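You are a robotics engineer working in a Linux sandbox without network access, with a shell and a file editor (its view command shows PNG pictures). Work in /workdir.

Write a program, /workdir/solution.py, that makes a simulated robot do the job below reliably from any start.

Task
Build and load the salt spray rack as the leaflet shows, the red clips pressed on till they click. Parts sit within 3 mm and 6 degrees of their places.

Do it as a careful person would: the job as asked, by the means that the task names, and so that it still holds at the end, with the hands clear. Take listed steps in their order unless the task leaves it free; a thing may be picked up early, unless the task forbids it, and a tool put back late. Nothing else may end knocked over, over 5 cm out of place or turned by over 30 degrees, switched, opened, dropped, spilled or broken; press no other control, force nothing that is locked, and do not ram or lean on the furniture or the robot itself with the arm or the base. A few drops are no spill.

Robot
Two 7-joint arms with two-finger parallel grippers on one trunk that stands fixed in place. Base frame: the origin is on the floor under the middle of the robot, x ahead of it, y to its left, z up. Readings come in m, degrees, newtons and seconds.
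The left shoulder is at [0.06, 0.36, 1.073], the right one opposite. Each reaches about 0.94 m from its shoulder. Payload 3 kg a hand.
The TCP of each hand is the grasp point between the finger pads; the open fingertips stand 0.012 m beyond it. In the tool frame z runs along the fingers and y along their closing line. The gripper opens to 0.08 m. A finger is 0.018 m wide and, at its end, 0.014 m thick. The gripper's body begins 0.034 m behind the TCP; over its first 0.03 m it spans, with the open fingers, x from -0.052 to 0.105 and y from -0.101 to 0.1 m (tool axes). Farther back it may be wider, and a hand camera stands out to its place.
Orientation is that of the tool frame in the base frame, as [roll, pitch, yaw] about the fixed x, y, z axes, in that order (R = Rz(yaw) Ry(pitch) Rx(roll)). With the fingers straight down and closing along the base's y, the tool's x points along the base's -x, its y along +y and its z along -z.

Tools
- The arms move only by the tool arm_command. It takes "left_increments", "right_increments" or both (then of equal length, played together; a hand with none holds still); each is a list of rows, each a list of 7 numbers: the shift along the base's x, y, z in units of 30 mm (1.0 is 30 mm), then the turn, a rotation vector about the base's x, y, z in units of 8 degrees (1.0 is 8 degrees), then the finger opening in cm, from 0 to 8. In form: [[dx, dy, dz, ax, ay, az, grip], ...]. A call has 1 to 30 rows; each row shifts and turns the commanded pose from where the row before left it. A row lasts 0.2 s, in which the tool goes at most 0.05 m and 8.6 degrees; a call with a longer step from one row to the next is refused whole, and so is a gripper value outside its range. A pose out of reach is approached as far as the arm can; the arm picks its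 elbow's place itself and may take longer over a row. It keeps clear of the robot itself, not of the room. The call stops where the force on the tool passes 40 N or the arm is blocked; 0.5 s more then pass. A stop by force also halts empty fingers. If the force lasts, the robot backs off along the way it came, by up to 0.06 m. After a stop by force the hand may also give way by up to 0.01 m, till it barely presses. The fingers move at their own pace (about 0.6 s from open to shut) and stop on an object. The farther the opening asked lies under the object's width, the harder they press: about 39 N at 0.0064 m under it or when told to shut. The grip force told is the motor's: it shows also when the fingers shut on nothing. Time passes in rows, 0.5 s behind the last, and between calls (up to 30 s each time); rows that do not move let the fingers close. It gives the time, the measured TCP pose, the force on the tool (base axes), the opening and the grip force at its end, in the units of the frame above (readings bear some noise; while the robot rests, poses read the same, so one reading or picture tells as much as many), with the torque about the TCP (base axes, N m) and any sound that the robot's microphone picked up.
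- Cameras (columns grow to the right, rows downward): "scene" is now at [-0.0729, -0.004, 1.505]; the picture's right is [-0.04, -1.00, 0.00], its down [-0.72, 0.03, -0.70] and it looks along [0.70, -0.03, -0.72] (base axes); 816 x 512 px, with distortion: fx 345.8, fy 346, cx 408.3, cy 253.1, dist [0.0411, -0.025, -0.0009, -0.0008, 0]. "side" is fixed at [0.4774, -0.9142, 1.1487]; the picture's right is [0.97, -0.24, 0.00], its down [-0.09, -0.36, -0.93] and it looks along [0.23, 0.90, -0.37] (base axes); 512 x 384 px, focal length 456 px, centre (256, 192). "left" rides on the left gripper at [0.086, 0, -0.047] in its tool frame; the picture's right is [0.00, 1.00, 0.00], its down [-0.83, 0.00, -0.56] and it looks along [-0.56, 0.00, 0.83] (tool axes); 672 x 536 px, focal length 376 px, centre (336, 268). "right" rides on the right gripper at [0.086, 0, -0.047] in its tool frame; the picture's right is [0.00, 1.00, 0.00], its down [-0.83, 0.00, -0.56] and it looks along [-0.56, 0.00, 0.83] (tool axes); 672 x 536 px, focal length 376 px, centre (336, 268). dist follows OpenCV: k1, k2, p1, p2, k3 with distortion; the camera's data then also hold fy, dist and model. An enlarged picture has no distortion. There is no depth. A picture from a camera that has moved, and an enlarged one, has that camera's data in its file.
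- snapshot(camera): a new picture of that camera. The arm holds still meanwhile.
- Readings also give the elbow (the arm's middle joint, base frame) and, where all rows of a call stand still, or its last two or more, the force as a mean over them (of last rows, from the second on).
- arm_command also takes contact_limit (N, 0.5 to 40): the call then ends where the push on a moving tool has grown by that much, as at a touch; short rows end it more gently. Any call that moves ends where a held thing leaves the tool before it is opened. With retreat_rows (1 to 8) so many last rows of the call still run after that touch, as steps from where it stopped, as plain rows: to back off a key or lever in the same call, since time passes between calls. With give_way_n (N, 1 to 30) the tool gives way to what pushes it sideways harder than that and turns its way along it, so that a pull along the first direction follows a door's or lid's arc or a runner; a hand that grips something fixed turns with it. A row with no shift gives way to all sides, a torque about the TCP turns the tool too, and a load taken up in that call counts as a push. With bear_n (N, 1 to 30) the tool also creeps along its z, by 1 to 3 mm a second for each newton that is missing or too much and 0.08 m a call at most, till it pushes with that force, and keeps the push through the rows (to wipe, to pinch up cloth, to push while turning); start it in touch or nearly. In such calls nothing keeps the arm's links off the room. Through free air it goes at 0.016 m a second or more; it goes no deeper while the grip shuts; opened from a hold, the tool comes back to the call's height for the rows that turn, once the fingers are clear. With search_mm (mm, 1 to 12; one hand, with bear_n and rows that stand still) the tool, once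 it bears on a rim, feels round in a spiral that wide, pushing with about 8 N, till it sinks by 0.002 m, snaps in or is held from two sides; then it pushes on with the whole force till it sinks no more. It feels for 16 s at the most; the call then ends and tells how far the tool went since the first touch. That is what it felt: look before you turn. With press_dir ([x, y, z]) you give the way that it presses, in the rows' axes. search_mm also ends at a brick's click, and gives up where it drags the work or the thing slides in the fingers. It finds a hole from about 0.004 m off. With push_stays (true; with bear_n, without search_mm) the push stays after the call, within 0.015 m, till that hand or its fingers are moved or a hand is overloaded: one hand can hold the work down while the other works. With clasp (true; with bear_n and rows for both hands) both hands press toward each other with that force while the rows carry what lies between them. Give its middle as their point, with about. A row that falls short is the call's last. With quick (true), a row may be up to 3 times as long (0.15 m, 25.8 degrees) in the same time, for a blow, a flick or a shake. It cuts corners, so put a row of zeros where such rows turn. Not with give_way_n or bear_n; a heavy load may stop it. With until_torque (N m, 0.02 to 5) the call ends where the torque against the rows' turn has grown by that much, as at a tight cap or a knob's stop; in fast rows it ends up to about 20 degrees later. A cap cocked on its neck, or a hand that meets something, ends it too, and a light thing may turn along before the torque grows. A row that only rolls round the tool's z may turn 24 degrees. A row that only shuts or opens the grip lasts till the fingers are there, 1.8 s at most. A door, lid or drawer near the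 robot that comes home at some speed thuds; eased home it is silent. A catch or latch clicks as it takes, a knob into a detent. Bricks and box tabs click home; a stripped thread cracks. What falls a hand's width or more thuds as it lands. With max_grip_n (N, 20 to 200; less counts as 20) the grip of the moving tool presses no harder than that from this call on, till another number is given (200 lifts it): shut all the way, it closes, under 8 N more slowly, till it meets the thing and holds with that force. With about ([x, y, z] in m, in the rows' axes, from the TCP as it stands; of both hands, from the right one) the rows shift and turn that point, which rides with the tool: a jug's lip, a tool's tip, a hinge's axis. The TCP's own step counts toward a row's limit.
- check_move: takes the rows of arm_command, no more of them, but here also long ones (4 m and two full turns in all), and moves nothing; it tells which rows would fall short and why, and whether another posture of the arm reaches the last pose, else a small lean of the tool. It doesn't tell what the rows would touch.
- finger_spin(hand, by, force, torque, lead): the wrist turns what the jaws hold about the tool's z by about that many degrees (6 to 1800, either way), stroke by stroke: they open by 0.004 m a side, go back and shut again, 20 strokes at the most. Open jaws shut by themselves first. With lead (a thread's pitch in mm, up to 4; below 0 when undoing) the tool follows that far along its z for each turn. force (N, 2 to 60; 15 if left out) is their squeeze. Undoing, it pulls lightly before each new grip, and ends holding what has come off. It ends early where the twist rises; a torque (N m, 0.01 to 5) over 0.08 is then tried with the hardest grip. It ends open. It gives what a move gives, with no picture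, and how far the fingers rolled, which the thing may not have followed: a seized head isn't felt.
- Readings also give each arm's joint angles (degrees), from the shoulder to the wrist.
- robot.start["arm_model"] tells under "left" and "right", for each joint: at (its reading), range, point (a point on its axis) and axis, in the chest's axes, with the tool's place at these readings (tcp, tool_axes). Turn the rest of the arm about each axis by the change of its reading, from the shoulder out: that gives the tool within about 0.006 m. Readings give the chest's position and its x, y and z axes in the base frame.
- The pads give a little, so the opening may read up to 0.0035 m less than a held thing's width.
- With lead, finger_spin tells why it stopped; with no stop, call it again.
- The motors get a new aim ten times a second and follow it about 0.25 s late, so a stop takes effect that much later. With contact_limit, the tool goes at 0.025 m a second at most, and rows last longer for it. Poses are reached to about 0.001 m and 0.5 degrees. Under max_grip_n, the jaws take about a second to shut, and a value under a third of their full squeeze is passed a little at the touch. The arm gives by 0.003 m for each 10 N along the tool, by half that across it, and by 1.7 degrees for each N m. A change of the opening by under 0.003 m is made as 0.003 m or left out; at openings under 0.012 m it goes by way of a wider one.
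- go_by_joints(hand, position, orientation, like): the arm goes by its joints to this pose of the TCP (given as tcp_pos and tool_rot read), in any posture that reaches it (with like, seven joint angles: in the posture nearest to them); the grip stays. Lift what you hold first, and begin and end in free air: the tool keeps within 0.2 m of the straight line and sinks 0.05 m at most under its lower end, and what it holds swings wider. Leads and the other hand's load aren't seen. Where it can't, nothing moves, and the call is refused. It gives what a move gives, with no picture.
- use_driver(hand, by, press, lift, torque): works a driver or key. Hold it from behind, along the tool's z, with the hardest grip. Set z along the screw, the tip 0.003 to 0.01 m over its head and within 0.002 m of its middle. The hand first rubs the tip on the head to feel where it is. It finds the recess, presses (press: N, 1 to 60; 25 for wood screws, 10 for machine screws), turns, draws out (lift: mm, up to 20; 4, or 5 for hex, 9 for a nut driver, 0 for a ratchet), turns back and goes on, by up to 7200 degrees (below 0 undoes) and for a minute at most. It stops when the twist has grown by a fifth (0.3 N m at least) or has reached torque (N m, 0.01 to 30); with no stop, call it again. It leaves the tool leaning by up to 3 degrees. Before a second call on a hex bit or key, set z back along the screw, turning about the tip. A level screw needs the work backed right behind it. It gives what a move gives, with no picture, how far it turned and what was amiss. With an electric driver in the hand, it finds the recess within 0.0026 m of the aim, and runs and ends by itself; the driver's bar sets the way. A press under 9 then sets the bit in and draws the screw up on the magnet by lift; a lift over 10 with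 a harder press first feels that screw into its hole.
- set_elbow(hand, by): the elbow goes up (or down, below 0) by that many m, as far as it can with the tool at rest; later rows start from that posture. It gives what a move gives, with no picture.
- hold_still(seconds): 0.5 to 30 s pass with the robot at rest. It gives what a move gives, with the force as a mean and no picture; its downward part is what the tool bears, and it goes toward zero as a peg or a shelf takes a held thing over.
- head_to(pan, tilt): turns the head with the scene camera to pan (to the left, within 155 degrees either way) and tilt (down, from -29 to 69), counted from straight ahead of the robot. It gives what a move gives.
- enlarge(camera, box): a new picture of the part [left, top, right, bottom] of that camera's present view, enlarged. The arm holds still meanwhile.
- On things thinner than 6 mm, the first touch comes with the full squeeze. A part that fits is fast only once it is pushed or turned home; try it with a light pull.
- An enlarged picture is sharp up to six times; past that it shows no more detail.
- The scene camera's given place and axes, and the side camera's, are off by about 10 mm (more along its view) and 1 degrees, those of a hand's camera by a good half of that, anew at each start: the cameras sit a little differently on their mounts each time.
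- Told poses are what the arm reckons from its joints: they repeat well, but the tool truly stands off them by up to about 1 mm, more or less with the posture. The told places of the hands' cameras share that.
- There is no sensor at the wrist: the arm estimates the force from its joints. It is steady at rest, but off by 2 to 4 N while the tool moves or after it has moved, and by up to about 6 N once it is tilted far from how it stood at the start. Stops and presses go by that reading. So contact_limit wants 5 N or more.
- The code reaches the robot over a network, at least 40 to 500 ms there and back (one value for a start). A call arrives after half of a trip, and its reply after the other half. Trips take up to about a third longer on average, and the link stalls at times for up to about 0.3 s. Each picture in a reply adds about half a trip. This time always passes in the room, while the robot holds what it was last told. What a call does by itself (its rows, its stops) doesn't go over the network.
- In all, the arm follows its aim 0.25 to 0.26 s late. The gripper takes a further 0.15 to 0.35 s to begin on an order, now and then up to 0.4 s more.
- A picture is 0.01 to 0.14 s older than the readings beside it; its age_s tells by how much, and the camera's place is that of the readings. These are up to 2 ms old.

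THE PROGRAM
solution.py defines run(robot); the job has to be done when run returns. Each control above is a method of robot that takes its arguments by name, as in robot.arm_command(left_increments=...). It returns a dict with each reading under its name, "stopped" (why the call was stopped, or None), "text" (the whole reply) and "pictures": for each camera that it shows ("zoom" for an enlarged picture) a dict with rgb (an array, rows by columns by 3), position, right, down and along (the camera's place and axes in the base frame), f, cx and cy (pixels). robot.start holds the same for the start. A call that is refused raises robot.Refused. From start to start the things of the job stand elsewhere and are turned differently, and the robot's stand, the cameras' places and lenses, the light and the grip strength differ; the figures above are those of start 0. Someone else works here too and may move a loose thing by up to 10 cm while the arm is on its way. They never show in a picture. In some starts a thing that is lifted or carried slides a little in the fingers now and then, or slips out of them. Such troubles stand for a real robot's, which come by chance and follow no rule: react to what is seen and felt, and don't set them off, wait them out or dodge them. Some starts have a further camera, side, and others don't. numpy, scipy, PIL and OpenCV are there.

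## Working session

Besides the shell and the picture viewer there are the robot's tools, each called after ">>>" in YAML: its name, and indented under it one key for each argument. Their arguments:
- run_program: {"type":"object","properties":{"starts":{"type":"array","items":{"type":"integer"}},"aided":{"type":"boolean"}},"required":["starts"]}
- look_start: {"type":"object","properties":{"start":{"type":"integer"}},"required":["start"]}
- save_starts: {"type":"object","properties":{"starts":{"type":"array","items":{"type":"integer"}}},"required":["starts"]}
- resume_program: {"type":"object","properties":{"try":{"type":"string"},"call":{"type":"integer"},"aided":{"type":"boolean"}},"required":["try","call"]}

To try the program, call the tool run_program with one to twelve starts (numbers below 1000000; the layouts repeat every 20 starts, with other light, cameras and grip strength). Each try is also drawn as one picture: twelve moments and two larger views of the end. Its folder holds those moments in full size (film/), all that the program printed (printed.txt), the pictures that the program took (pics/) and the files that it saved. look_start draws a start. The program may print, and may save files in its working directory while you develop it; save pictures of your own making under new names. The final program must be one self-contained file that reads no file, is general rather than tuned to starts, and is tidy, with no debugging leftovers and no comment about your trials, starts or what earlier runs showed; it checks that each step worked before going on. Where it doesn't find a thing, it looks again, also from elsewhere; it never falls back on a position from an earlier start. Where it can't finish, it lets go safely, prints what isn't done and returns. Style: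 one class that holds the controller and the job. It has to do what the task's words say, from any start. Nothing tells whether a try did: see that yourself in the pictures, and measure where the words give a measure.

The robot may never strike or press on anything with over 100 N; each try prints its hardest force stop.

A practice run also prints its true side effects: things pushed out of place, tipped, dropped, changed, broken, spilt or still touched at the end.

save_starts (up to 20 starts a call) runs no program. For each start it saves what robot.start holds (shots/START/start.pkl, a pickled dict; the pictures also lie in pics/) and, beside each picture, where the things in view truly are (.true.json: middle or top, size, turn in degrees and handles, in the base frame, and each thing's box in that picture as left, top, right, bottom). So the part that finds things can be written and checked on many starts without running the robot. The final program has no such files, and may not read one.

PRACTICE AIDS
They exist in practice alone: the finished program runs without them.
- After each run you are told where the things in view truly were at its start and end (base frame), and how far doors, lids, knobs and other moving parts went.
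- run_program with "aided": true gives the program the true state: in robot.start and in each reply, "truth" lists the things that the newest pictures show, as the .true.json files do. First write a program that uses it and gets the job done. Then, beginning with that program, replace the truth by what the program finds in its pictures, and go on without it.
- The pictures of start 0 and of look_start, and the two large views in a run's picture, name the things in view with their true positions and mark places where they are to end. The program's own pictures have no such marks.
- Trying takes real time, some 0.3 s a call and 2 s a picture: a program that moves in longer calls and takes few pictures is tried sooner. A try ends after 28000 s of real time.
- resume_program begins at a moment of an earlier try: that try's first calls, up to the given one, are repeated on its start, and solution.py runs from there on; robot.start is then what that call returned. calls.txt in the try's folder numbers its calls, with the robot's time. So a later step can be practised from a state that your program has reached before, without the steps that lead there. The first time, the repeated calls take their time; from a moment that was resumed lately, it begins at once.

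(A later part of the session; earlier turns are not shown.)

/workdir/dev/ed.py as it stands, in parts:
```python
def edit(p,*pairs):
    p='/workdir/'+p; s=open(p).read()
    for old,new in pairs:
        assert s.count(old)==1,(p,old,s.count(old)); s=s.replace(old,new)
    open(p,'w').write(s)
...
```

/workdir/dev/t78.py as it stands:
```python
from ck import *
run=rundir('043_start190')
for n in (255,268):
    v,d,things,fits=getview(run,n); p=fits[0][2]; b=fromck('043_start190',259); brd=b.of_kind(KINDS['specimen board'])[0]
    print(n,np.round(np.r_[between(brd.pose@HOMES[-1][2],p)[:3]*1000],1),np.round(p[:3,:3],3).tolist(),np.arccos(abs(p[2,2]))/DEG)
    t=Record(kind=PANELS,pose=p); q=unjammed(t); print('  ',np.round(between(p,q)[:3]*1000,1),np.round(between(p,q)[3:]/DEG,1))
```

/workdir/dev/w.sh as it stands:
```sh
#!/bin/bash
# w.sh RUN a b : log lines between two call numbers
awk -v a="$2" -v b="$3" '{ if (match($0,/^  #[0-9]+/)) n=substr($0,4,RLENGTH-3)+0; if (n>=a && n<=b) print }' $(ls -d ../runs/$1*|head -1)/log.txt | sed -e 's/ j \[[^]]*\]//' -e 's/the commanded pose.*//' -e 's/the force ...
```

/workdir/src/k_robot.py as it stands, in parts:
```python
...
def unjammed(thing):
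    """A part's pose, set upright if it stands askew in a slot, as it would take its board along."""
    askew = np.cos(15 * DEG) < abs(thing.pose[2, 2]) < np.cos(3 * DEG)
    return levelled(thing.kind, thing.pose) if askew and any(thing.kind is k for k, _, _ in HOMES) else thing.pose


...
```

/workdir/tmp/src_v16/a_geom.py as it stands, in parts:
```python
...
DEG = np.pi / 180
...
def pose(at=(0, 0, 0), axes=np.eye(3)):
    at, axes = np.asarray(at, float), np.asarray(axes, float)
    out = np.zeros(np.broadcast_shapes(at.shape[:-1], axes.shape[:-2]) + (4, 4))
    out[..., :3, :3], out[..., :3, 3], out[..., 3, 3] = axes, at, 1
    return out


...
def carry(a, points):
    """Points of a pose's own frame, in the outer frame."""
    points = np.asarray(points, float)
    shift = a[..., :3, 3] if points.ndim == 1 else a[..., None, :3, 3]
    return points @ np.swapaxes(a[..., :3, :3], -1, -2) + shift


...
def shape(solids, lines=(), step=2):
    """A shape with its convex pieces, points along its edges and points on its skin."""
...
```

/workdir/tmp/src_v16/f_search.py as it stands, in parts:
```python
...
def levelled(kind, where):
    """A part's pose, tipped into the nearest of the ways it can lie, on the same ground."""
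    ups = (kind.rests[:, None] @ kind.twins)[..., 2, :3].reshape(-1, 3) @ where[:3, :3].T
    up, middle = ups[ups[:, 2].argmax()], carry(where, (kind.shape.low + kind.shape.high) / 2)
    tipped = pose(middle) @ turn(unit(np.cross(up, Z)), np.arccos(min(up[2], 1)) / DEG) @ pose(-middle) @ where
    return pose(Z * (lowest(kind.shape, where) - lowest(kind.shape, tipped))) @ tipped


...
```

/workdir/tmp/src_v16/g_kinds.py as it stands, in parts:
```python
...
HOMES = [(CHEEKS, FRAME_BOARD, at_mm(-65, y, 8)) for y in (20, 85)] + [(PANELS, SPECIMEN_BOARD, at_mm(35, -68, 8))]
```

```bash
cd /workdir/dev; export OMP_NUM_THREADS=1; python - <<'E'
from ed import edit
edit('src/k_robot.py',('''    """A part's pose, set upright if it stands askew in a slot, as it would take its board along."""
    askew = np.cos(15 * DEG) < abs(thing.pose[2, 2]) < np.cos(3 * DEG)
    return levelled(thing.kind, thing.pose) if askew and any(thing.kind is k for k, _, _ in HOMES) else thing.pose
''','''    """A part's pose, set upright on its foot if it stands askew in a slot, as it would take its board along."""
    kind, where = thing.kind, thing.pose
    if not (np.cos(15 * DEG) < abs(where[2, 2]) < np.cos(3 * DEG) and any(kind is k for k, _, _ in HOMES)):
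        return where
    foot, upright = kind.shape.high[2] * Z * (where[2, 2] < 0), levelled(kind, where)
    return pose(carry(where, foot) - carry(upright, foot)) @ upright
'''))
E
cd ..; python dev/build.py tail_dev; cd dev; sed -i 's/Record(kind=PANELS,pose=p)/Record(kind=PANELS,pose=p,shape=PANELS.shape)/' t78.py; python t78.py; ./w.sh 043_start190 250 300 | cut -c1-260 | head -40; ls ../runs/043_start190 | head -50
```

```text
255 [ 0.1 -0.2 -0.5] [[0.999, -0.01, -0.034], [0.01, 1.0, 0.004], [0.034, -0.005, 0.999]] 1.9858951499327735
   [0. 0. 0.] [0. 0. 0.]
268 [-0.2  1.6  8.6] [[1.0, 0.002, -0.011], [-0.004, 0.982, -0.191], [0.011, 0.191, 0.981]] 11.038277811576432
   [0. 0. 0.] [-11.    0.6   0. ]
  #250 552s r n=4  pos [0.7422, -0.0, 0.8756] F [1.6, -0.1, 2.7] op 0.0262 gf 0.0 |   
  #251 look r off [-0.5  0.  -0.2] [ 0.1 -0.1  0.1]
   base base share 0.77 moved [-0.1 -0.4  0.4] [ 0.  -0.1  0. ]
   sits black bolt share 0.77 moved [-0.4  1.  -0. ] [-1.9 -0.7  0.1]
CHECKPOINT 251
TAKE right panel cost 0.3 lean 19 give 0 lift 0.0 open 58 at [ 0.736 -0.278  0.808]
  #252 559s r n=30  pos [0.7367, -0.2381, 0.852] F [3.4, -0.4, 1.8] op 0.0583 gf 0.0 |   
  #253 561s r n=6  pos [0.7363, -0.2779, 0.8517] F [4.3, -1.1, 2.5] op 0.0583 gf 0.0 |   
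  #254 562s r n=3  pos [0.7354, -0.2778, 0.8462] F [3.6, -0.9, 2.6] op 0.0583 gf 0.1 |   
  #255 look r off [-0.7  0.  -0.3] [ 0.  -0.1  0.1]
   confirm panel share 0.87 moved [-1.1  0.1  1.1] [ 0.2 -1.1  0.7]
  #256 565s r n=10 cl7 pos [0.7352, -0.278, 0.8092] F [2.2, -1.1, 0.8] op 0.0583 gf 0.0 |   
  #257 567s r n=1 {'max_grip_n': 20} pos [0.7352, -0.2779, 0.8093] F [2.3, -1.4, 1.0] op 0.0499 gf 20.2 |   
  #258 569s r n=10  pos [0.7349, -0.2775, 0.8588] F [1.0, -1.5, 3.0] op 0.0439 gf 0.0 | stopped in row 10: the held thing left the tool; 
SETBACK #258 the panel did not come up
  #259 571s r n=5  pos [0.735, -0.2777, 0.8895] F [2.3, -2.0, 2.0] op 0.0 gf 0.0 |   
CHECKPOINT 259
  #260 574s r n=12  pos [0.7255, -0.1806, 0.9195] F [-0.1, -0.8, 1.7] op 0.0799 gf 0.0 |   
  #261 look r off [-0.4  0.4 -0. ] [ 0.1 -0.   0. ]
  #262 578s r n=13  pos [0.8027, -0.3008, 0.9332] F [1.0, -1.5, 2.8] op 0.0799 gf 0.1 |   
  #263 look r off [-0.8  0.1  0. ] [ 0.  -0.   0.1]
  #264 582s r n=19  pos [0.6821, -0.324, 0.9332] F [3.9, -0.2, 1.7] op 0.0799 gf 0.2 |   
  #265 look r off [-0.7  0.2  0.1] [ 0.1 -0.1  0.1]
   recheck specimen board share 0.72 moved [-0.2  0.5  0.2] [ 0.1 -0.   0. ]
   recheck collector share 0.49 moved [-0.1 -0.1  0.1] [0. 0. 0.]
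TAKE right panel cost 1.6 lean 22 give 0 lift 0.0 open 67 at [ 0.733 -0.288  0.816]
  #266 586s r n=11  pos [0.733, -0.2884, 0.8747] F [-1.9, 1.4, 2.8] op 0.0679 gf 0.1 |   
  #267 588s r n=3  pos [0.7338, -0.2884, 0.8668] F [-0.8, 2.0, 3.1] op 0.0679 gf 0.0 |   
  #268 look r off [-0.9  0.2  0. ] [ 0.1 -0.1  0. ]
   confirm panel share 0.89 moved [0.7 0.2 0.2] [ 0.5 -0.8 -0.3]
  #269 591s r n=13 cl7 pos [0.7337, -0.2883, 0.8168] F [1.0, 0.4, 2.8] op 0.0679 gf 0.1 |   
  #270 593s r n=1 {'max_grip_n': 20} pos [0.7341, -0.2872, 0.817] F [-0.4, 2.1, 1.7] op 0.0499 gf 19.3 |   
  #271 595s r n=10  pos [0.7338, -0.2883, 0.8666] F [0.1, 1.9, -2.1] op 0.0494 gf 17.2 |   
  #272 look r off [-0.6  0.2  0. ] [ 0.1 -0.1  0.1]
   held panel share 0.74 moved [ 3.2 -1.  -1.1] [ -2.9 -10.6  -3.1]
PUT  seat cost 2.7 lean 13 give 0 lift 1.1 open 58 at [ 0.695 -0.005  0.818]
  #273 597s r n=13  pos [0.7617, -0.2019, 0.887] F [2.4, 0.1, 4.8] op 0.0382 gf 0.1 | stopped in row 5: the held thing left the tool; 
SETBACK #273 the hand was stopped on its way
  #274 599s r n=5  pos [0.7615, -0.2015, 0.9166] F [1.5, 2.3, 1.5] op 0.0005 gf 0.0 |   
CHECKPOINT 274
calls.txt
ck101.pkl
ck119.pkl
ck136.pkl
ck152.pkl
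ck169.pkl
ck184.pkl
ck202.pkl
ck217.pkl
ck234.pkl
ck251.pkl
ck259.pkl
ck274.pkl
ck328.pkl
ck343.pkl
ck39.pkl
ck56.pkl
ck71.pkl
ck86.pkl
film
film.png
log.txt
pics
printed.txt
solution.py
v10.pkl
v10.png
v101.fits
v101.pkl
v101.png
v104.fits
v104.pkl
v104.png
v108.fits
v108.pkl
v108.png
v112.fits
v112.pkl
v112.png
v119.fits
v119.pkl
v119.png
v12.pkl
v12.png
v125.fits
v125.pkl
v125.png
v129.fits
v129.pkl
v129.png
```

```bash
cd /workdir; echo '{"resume": "/workdir/runs/043_start190/ck259.pkl", "force": true}' > tmp/cfg.json; cat dev/tail_dev.py | head -80; ls src dev | head -120
```

```text
import pickle, time, os, json, traceback
CFG=json.load(open('/workdir/tmp/cfg.json'))
KINDS={k.name:k for k in BOARDS+CLUTTER+PARTS+[RACK_BASE]}
SEATS=[s for step in STEPS for _,s in step]
LOG=open('log.txt','w')
def log(*a,show=False):
    print(*a,file=LOG,flush=True)
    if show: print(*a)
def fmt(d): return '%s %s'%(np.round(d[:3]*1000,1),np.round(d[3:]/DEG,1))
class Wrap:
    def __init__(s,robot,n=0): s.r=robot; s.n=n; s.start=robot.start; s.Refused=robot.Refused; s.pic=None; s.truth=None
    def __getattr__(s,name):
        f=getattr(s.r,name)
        def call(**k):
            r=f(**k); s.n+=1
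            if r.get('truth'): s.truth=r['truth']
            if name=='enlarge': s.pic=r['pictures']['zoom']
            else:
                h='left' if 'left_increments' in k or k.get('hand')=='left' else 'right'
                extra=[l for l in r['text'].split('\n') if not l.startswith(('left_','right_','left ','right ','time','chest','head'))]
                log('  #%d %.0fs %s %s n=%d %s'%(s.n,r['time'],name[:5],h[0],len(k.get(h+'_increments',[])),{a:b for a,b in k.items() if 'incre' not in a} or ''),'pos',r[h+'_tcp_pos'],'F',r[h+'_wrist_force'],'op',r[h+'_opening'],'gf',r[h+'_grasp_force'],'j',np.round(r[h+'_joint angles']).astype(int).tolist(),'|',(r['stopped'] or '')[:110],r.get('heard',''),' '.join(e for e in extra if 'stop' not in e and 'heard' not in e)[:300])
            return r
        return call
class Dev(RackBuilder):
    def snap(s):
        return dict(things=[(t.kind.name,t.pose,None if t.seat is None else [i for i,q in enumerate(SEATS) if q is t.seat][0]) for t in s.things if hasattr(t,'kind')],
            lenses={h:dict(vars(l)) for h,l in s.lenses.items()},offsets=dict(s.offsets),jaws=dict(s.jaws),working=s.working,bench=s.bench,sizes=s.sizes,last_seen=dict(s.last_seen),
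            homes=s.homes,held=s.held and s.held.pose,n=s.robot.n,start0=s.start0)
    def unsnap(s,d):
        s.things=[Record(kind=KINDS[n],shape=KINDS[n].shape,pose=p,seat=None if i is None else SEATS[i]) for n,p,i in d['things']]; s.base=s.things[0]
        s.lenses={h:Record(**{'zoom':0.0,'mount':CAMERA,**l}) for h,l in d['lenses'].items()}
        for k in('offsets','jaws','working','bench','sizes','last_seen'): setattr(s,k,d[k])
        s.homes=d.get('homes') or {b.kind.name:middle_of(b) for b in s.boards()}
    def checkpoint(s):
        pickle.dump(s.snap(),open('ck%d.pkl'%s.robot.n,'wb')); log('CHECKPOINT',s.robot.n)
    def look(s,hand,points=None):
        v=super().look(hand,points); v.n=s.robot.n
        d=s.snap(); d.pop('start0'); pic=dict(s.robot.pic); rgb=pic.pop('rgb')
        cv2.imwrite('v%d.png'%v.n,rgb[...,::-1])
        pickle.dump(dict(d,pic=pic,hand=hand,fingers=[f.pose for f in v.fingers],truth=s.robot.truth),open('v%d.pkl'%v.n,'wb'))
        log('  #%d look %s off %s'%(v.n,hand[0],fmt(s.offsets[hand])))
        return v
    def note(s,what,*a):
        if what=='recheck':
            if a[3]<0.6 or a[0].kind.fixture: log('   recheck %s share %.2f moved %s'%(a[0].kind.name,a[3],fmt(between(a[0].pose,a[2]))))
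        elif what in('confirm','held','base','host','sits'):
            t,v,where,share=a[:4]; ref=a[4] if len(a)>4 else t.pose; c=pose((t.shape.low+t.shape.high)/2)
            log('   %s %s share %.2f moved %s'%(what,t.kind.name,share,fmt(between(ref@c,where@c))))
            pickle.dump((what,t.kind.name,where),open('v%d.fits'%v.n,'ab'))
        elif what in('take','put'):
            m=a[0]
            if what=='take' and m.act.__name__=='drag':
                log('DRAG',m.hand[0],m.thing.kind.name,'cost %.0f'%m.cost,np.round(m.tool[:3,3],3),np.round(m.stroke*1000),'l%.0f'%(norm(lean_and_twist(m.tool)[0])/DEG)); return
            log(what.upper(),m and '%s %s cost %.1f lean %.0f give %s lift %.1f open %.0f at %s'%(getattr(m,'hand',''),m.thing.kind.name if what=='take' else 'seat' if m.seated else 'park',m.cost,norm(lean_and_twist(m.tool)[0])/DEG,m.give,m.lift*1000,m.opening*1000,np.round(m.tool[:3,3],3)))
        elif what=='crossed':
            if a[1]>0.003: log('   crossed miss %.0f mm'%(a[1]*1000),show=a[1]>0.008)
        elif what=='inserted': log('   inserted short %.1f miss %s'%(a[0]*1000,fmt(a[1])))
        else: log(what.upper(),'#%d'%s.robot.n,*a,show=True)
    luck=None; carrying=False
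    def put(s):
        s.carrying=True
        try: super().put()
        finally: s.carrying=False
    def cross(s,hand,goal,opening=None):
        if s.luck is None: s.luck=np.random.default_rng(int(abs(s.start0['left_tcp_pos'][0])*1e4+s.focals['left']*100)+CFG.get('seed',0)); s.drops={}
        if s.held and s.carrying:
            name=s.held.thing.kind.name; s.carrying=False
            if s.luck.random()<CFG.get('drop',{}).get(name.split()[-1],0)*0.5**s.drops.get(name,0):
                s.drops[name]=s.drops.get(name,0)+1
                route=s.route(hand,goal,0); k=int(s.luck.random()*len(route))
                rows=s.line(s.tool(hand),route[0],0.03)+[p for a,b in zip(route[:k],route[1:k+1]) for p in s.line(a,b,0.04)]
                s.drive(hand,rows+rows[-1:]); s.set_jaws(hand,min(0.08,s.opening(hand)+0.008)); s.drive(hand,[s.tool(hand)]*2); s.set_jaws(hand,0)
                log('DROPPED',name,np.round(s.tool(hand)[:3,3],3),'op',s.opening(hand),show=True)
                raise Setback('test drop')
        return super().cross(hand,goal,opening)
    def survey(s):
        if s.base is None:
            super().survey(); log('survey done, missing',[k.name for k in KINDS.values() if s.missing(k)],show=True); log('zoom',[round(l.zoom*100,2) for l in s.lenses.values()],fmt(between(np.eye(4),s.base.pose)))
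    def choose(s,seats):
        s.checkpoint()
dev:
ba.py
bt.py
build.py
ck.py
cr.py
ed.py
ev.py
ld.py
lg.sh
lib0.py
lint.py
log.txt
m1.py
m2.py
m3.py
m4.py
m5.py
m6.py
m7.py
m8.py
mont.py
off.py
ov.py
ov2.py
ov3.py
ov4.py
p1.py
p2.py
rs.py
s.sh
sm.py
stage1.py
t1.py
t10.py
t11.py
t12.py
t13.py
t14.py
t15.py
t16.py
t17.py
t18.py
t19.py
t2.py
t20.py
t21.py
t22.py
t23.py
t24.py
t25.py
t26.py
t27.py
t28.py
t29.py
t3.py
t30.py
t31.py
t32.py
t33.py
t34.py
t35.py
t36.py
t37.py
t38.py
t39.py
t4.py
t40.py
t41.py
t42.py
t43.py
t44.py
t45.py
t46.py
t47.py
t48.py
t49.py
t5.py
t50.py
t51.py
t52.py
t53.py
t54.py
t55.py
t56.py
t57.py
t58.py
t59.py
t6.py
t60.py
t61.py
t62.py
t63.py
t64.py
t65.py
t66.py
t67.py
t68.py
t69.py
t7.py
t70.py
t71.py
t72.py
t73.py
t74.py
t75.py
t76.py
t77.py
t78.py
t8.py
t9.py
tail_dev.py
tail_survey.py
tr.py
util.py
v1.py
v2.py
w.sh

src:
```

>>> resume_program:
  try: "043_start190"
  call: 259

```text
start 190: the program ran to its end; ended at 705 s after 62 calls; force stops 0; side effects: none; picture: runs/045_start190/film.png
truly, at the start (base frame, m): rack cheek middle [0.643, 0.443, 0.785], turned -95.0 degrees; hanger bar middle [0.745, 0.347, 0.764], turned -95.0 degrees; rack cheek middle [0.637, 0.378, 0.785], turned -95.0 degrees; hanger bar middle [0.893, 0.356, 0.751], turned -10.0 degrees; zinc sample bolt middle [0.553, -0.061, 0.766], turned -136.0 degrees; zinc sample bolt middle [0.653, -0.339, 0.766], turned -35.0 degrees; passivated sample bolt middle [0.602, -0.168, 0.774], turned 159.0 degrees; passivated sample bolt middle [0.667, -0.107, 0.774], turned 55.0 degrees; oxide sample bolt middle [0.661, -0.173, 0.774], turned -179.0 degrees; oxide sample bolt middle [0.601, -0.242, 0.774], turned -44.0 degrees; fog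 collector middle [0.735, -0.14, 0.778], turned -90.0 degrees; fog funnel middle [0.87, -0.16, 0.771], turned -52.0 degrees; reference panel middle [0.735, -0.278, 0.783], turned -90.0 degrees; locking clip middle [0.627, 0.319, 0.763], turned -95.0 degrees; locking clip middle [0.568, -0.004, 0.748], turned 84.0 degrees; specimen board middle [0.7, -0.21, 0.756], turned -90.0 degrees
truly, at the end (base frame, m): rack cheek middle [0.768, -0.035, 0.791], turned 90.0 degrees; hanger bar middle [0.794, 0.05, 0.822], turned -90.0 degrees; rack cheek middle [0.769, 0.135, 0.791], turned -90.0 degrees; hanger bar middle [0.742, 0.051, 0.822], turned -90.0 degrees; zinc sample bolt middle [0.795, 0.1, 0.81], turned -151.0 degrees; zinc sample bolt middle [0.742, 0.101, 0.81], turned -150.0 degrees; passivated sample bolt middle [0.794, 0.05, 0.81], turned -151.0 degrees; passivated sample bolt middle [0.742, 0.051, 0.81], turned 89.0 degrees; oxide sample bolt middle [0.793, -0.001, 0.81], turned 89.0 degrees; oxide sample bolt middle [0.741, 0.002, 0.81], turned -90.0 degrees; fog collector middle [0.68, 0.12, 0.784], turned -112.0 degrees; fog funnel middle [0.68, 0.119, 0.811], turned -14.0 degrees; reference panel middle [0.686, -0.005, 0.79], turned 90.0 degrees; locking clip middle [0.768, -0.035, 0.83], turned 90.0 degrees; locking clip middle [0.769, 0.135, 0.83], turned -90.0 degrees; frame board middle [0.7, 0.352, 0.751], turned -95.0 degrees
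seated 15 of 15, calls 321, sim 705 s, real 173 s
```

```bash
cd /workdir; ls runs | tail -5; cut -c1-200 runs/045_start190/log.txt | sed 's/ j \[.*\] |/ |/' | head -40; echo '{"resume": "/workdir/runs/043_start191/ck296.pkl", "force": true}' > tmp/cfg.json
```

```text
043_start196
043_start197
043_start198
043_start199
045_start190
CHECKPOINT 259
  #260 573s arm_c r n=7  pos [0.8052, -0.2908, 0.933] F [1.5, 0.1, 1.8] op 0.0799 gf 0.3 |   
  #261 look r off [-0.6 -0.2 -0. ] [ 0.1 -0.1  0.1]
  #262 578s arm_c r n=19  pos [0.6877, -0.3318, 0.9328] F [1.6, -2.2, 1.8] op 0.0799 gf 0.1 |   
  #263 look r off [-0.8  0.3  0. ] [ 0.1 -0.1  0.1]
  #264 583s arm_c r n=19  pos [0.7111, -0.2087, 0.9328] F [3.4, -0.3, 0.9] op 0.0799 gf 0.1 |   
  #265 look r off [-0.5 -0.3 -0.1] [ 0.1 -0.1  0.1]
   recheck specimen board share 0.71 moved [0.1 0.2 0.3] [ 0. -0. -0.]
   recheck funnel share 0.59 moved [0.3 0.3 0.2] [-0.  -0.   0.1]
   recheck collector share 0.46 moved [ 0.2 -0.7  0.4] [ 0.   0.  -0.1]
   base base share 0.70 moved [-0.   0.  -0.4] [0. 0. 0.]
   sits panel share 0.14 moved [ 0.1  0.  -0. ] [-0.   0.1  0. ]
TAKE right panel cost 0.5 lean 22 give 0 lift 0.0 open 62 at [ 0.735 -0.288  0.816]
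  #266 591s arm_c r n=30  pos [0.7319, -0.2725, 0.8822] F [2.6, -1.6, 2.2] op 0.0619 gf 0.0 |   
  #267 594s arm_c r n=8  pos [0.7354, -0.2883, 0.8695] F [3.2, -0.1, 3.4] op 0.0619 gf 0.0 |   
  #268 look r off [-0.7 -0.1  0.1] [ 0.  -0.1  0. ]
   confirm panel share 0.90 moved [-0.3 -0.4 -0.3] [ 0.2 -0.8 -1.2]
  #269 597s arm_c r n=14 {'contact_limit': 7} pos [0.7349, -0.2882, 0.8158] F [2.8, 0.3, 3.5] op 0.0619 gf 0.0 |   
  #270 599s arm_c r n=1 {'max_grip_n': 20} pos [0.7349, -0.2882, 0.8159] F [2.9, 0.7, 3.4] op 0.0499 gf 19.8 |   
  #271 604s arm_c r n=23  pos [0.7366, -0.277, 0.8672] F [2.1, -0.4, 2.3] op 0.0492 gf 17.4 |   
  #272 look r off [-0.9 -0.  -0.1] [ 0.1 -0.   0. ]
   held panel share 0.92 moved [ -1.2   0.1 -14.5] [-0.2 -1.4  0.6]
PUT  seat cost 0.0 lean 0 give 0 lift 0.0 open 58 at [ 0.696 -0.005  0.829]
  #273 611s arm_c r n=28  pos [0.7073, -0.0033, 0.8891] F [1.6, 0.5, 1.1] op 0.0492 gf 17.8 |   
  #274 613s arm_c r n=5  pos [0.7075, -0.0051, 0.856] F [0.2, 0.3, 2.0] op 0.0492 gf 17.5 |   
  #275 look r off [-0.7  0.2  0.1] [ 0.1 -0.1  0. ]
   held panel share 0.84 moved [-0.2  0.1 -0.3] [ 0.3 -0.6  0.5]
   base base share 0.80 moved [0.1 0.2 0.1] [ 0. -0.  0.]
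  #276 614s arm_c r n=5  pos [0.7053, -0.0044, 0.8484] F [1.5, -0.7, 2.1] op 0.0492 gf 16.6 |   
  #277 617s arm_c r n=10 {'contact_limit': 10} pos [0.6976, -0.0051, 0.8304] F [2.4, -0.6, 3.9] op 0.0492 gf 17.1 |   
   inserted short 0.8 miss [-0.2  0.3 -0.7] [-0.1  0.3 -0.1]
  #278 618s arm_c r n=1  pos [0.6972, -0.0047, 0.8292] F [0.6, 0.5, 3.1] op 0.0583 gf 0.2 |   
  #279 620s arm_c r n=4  pos [0.708, -0.0044, 0.8568] F [1.0, 0.3, 2.0] op 0.0583 gf 0.2 |   
  #280 look r off [-0.5  0.1 -0.1] [ 0.1 -0.1  0.1]
   base base share 0.78 moved [ 0.1 -0.  -0.1] [ 0. -0.  0.]
   sits panel share 0.81 moved [1.5 0.1 1. ] [0.3 2.  0.4]
CHECKPOINT 280
TAKE right collector cost 0.2 lean 9 give 0 lift 0.0 open 40 at [ 0.735 -0.14   0.793]
  #281 623s arm_c r n=10  pos [0.7356, -0.1405, 0.8561] F [2.1, -0.5, 1.9] op 0.041 gf 0.1 |   
  #282 625s arm_c r n=4  pos [0.735, -0.1396, 0.8322] F [2.4, 0.5, 1.8] op 0.041 gf 0.1 |   
```

>>> resume_program:
  try: "043_start191"
  call: 296

```text
start 191: the program ran to its end; ended at 1251 s after 219 calls; force stops 0; side effects: none; picture: runs/046_start191/film.png
truly, at the start (base frame, m): rack cheek middle [0.696, 0.449, 0.785], turned -88.0 degrees; hanger bar middle [0.807, 0.405, 0.764], turned 81.0 degrees; rack cheek middle [0.699, 0.384, 0.785], turned -88.0 degrees; hanger bar middle [0.908, 0.423, 0.752], turned 109.0 degrees; zinc sample bolt middle [0.686, -0.3, 0.748], turned -65.0 degrees; zinc sample bolt middle [0.749, -0.301, 0.766], turned 95.0 degrees; passivated sample bolt middle [0.645, -0.018, 0.766], turned 18.0 degrees; passivated sample bolt middle [0.74, -0.043, 0.753], turned -162.0 degrees; oxide sample bolt middle [0.716, -0.134, 0.774], turned -1.0 degrees; oxide sample bolt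 middle [0.685, -0.181, 0.774], turned -125.0 degrees; fog collector middle [0.785, -0.09, 0.778], turned -90.0 degrees; fog funnel middle [0.868, -0.255, 0.779], turned 1.0 degrees; reference panel middle [0.785, -0.228, 0.783], turned -90.0 degrees; locking clip middle [0.696, 0.324, 0.763], turned -88.0 degrees; locking clip middle [0.624, 0.235, 0.75], turned -106.0 degrees; specimen board middle [0.75, -0.16, 0.756], turned -90.0 degrees
truly, at the end (base frame, m): rack cheek middle [0.818, 0.185, 0.791], turned -90.0 degrees; hanger bar middle [0.844, 0.1, 0.822], turned 90.0 degrees; rack cheek middle [0.818, 0.015, 0.791], turned -90.0 degrees; hanger bar middle [0.792, 0.1, 0.822], turned 90.0 degrees; zinc sample bolt middle [0.792, 0.15, 0.81], turned -148.0 degrees; zinc sample bolt middle [0.845, 0.151, 0.81], turned 90.0 degrees; passivated sample bolt middle [0.845, 0.1, 0.81], turned -150.0 degrees; passivated sample bolt middle [0.792, 0.1, 0.81], turned 90.0 degrees; oxide sample bolt middle [0.844, 0.05, 0.81], turned 30.0 degrees; oxide sample bolt middle [0.792, 0.051, 0.81], turned -148.0 degrees; fog collector middle [0.73, 0.17, 0.784], turned -123.0 degrees; fog funnel middle [0.73, 0.17, 0.81], turned 27.0 degrees; reference panel middle [0.735, 0.045, 0.79], turned -90.0 degrees; locking clip middle [0.818, 0.015, 0.83], turned 90.0 degrees; locking clip middle [0.818, 0.185, 0.83], turned 90.0 degrees
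SETBACK #313 the zinc bolt did not come up
SETBACK #327 the zinc bolt did not come up
SETBACK #411 the yellow bolt could go nowhere in that grip
SETBACK #418 the fingers did not close well on the yellow bolt
seated 15 of 15, calls 515, sim 1251 s, real 563 s
```

```bash
cd /workdir; cut -c1-170 runs/046_start191/log.txt | sed 's/ j \[.*\] |/ |/' | head -30; echo '{}' > tmp/cfg.json; cp -r src tmp/src_v17
```

```text
CHECKPOINT 296
  #297 718s arm_c r n=25  pos [0.4207, -0.4504, 1.0725] F [-1.7, 1.0, -0.1] op 0.0 gf 30.9 |   
  #298 721s go_by l n=0 {'hand': 'left', 'position': [0.6299999999999999, 0.36, 1.0131], 'orientation': [180.0, 0.0, 120.00000000000001], 'like': [0.008666165438500574, 7
  #299 726s arm_c l n=17  pos [0.7447, -0.0058, 0.9369] F [1.4, 1.0, 0.7] op 0.0795 gf 0.0 |   
  #300 727s arm_c l n=3  pos [0.7435, -0.0053, 0.9329] F [0.5, 0.6, 0.2] op 0.0795 gf 0.0 |   
  #301 look l off [ 0.4 -0.4  0.2] [-0.1  0.  -0.1]
  #302 732s arm_c l n=19  pos [0.7671, 0.115, 0.9334] F [0.0, 1.7, -0.3] op 0.0795 gf 0.0 |   
  #303 look l off [ 0.1 -0.5  0.2] [-0.   0.1 -0.1]
  #304 737s arm_c l n=20  pos [0.8177, 0.0431, 0.9438] F [0.4, 2.1, 0.2] op 0.0795 gf 0.0 |   
  #305 look l off [ 0.4 -0.3  0.3] [-0.1  0.1 -0. ]
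   recheck specimen board share 0.82 moved [ 0.3 -0.3  0.1] [0. 0. 0.]
   recheck frame board share 0.73 moved [ 0.2 -0.2 -0.1] [0.  0.  0.1]
   base base share 0.83 moved [ 1.  -0.2 -0.1] [0. 0. 0.]
   sits black bolt share 0.77 moved [ 0.2  0.8 -0.6] [ 0.3 -0.4  1.4]
TAKE right zinc bolt cost 15.8 lean 46 give 0 lift 0.0 open 20 at [ 0.687 -0.305  0.757]
  #306 750s arm_c l n=23  pos [0.4183, 0.4503, 1.0718] F [0.9, 0.0, 0.9] op 0.0795 gf 0.1 |   
  #307 752s go_by r n=0 {'hand': 'right', 'position': [0.6299999999999999, -0.36, 1.0131], 'orientation': [180.0, 0.0, 120.00000000000001], 'like': [0.005725823823614105,
  #308 756s arm_c r n=11  pos [0.6891, -0.3046, 0.8934] F [-1.9, 0.5, 0.5] op 0.0201 gf 0.1 |   
  #309 759s arm_c r n=11  pos [0.6876, -0.3058, 0.7876] F [-1.3, -1.4, -0.9] op 0.0201 gf 0.0 |   
  #310 look r off [-1.  -0.1  0.1] [-0.1  0.  -0.1]
   confirm zinc bolt share 0.83 moved [0.2 0.1 0.4] [-0.5 -0.3  1.3]
  #311 762s arm_c r n=8 {'contact_limit': 7} pos [0.6882, -0.3047, 0.7575] F [-2.0, 0.4, -0.4] op 0.0201 gf 0.1 |   
  #312 763s arm_c r n=1 {'max_grip_n': 200} pos [0.6882, -0.3047, 0.7574] F [-2.1, 0.2, -0.7] op 0.0105 gf 40.6 |   
  #313 765s arm_c r n=11  pos [0.6886, -0.3045, 0.8074] F [-1.5, -0.8, -1.5] op 0.0 gf 31.2 | stopped in row 10 (right hand): the held thin
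SETBACK #313 the zinc bolt did not come up
  #314 767s arm_c r n=5  pos [0.6881, -0.3048, 0.8381] F [-1.4, -1.3, 1.0] op 0.0 gf 30.9 |   
CHECKPOINT 314
  #315 770s arm_c r n=11  pos [0.6451, -0.248, 0.9328] F [-1.1, 2.0, 0.2] op 0.0801 gf 0.1 |   
  #316 look r off [-1.3 -0.3 -0.2] [ 0.   0.1 -0.1]
  #317 775s arm_c r n=19  pos [0.6622, -0.3705, 0.9321] F [-0.9, 0.5, -0.3] op 0.0801 gf 0.1 |   
```

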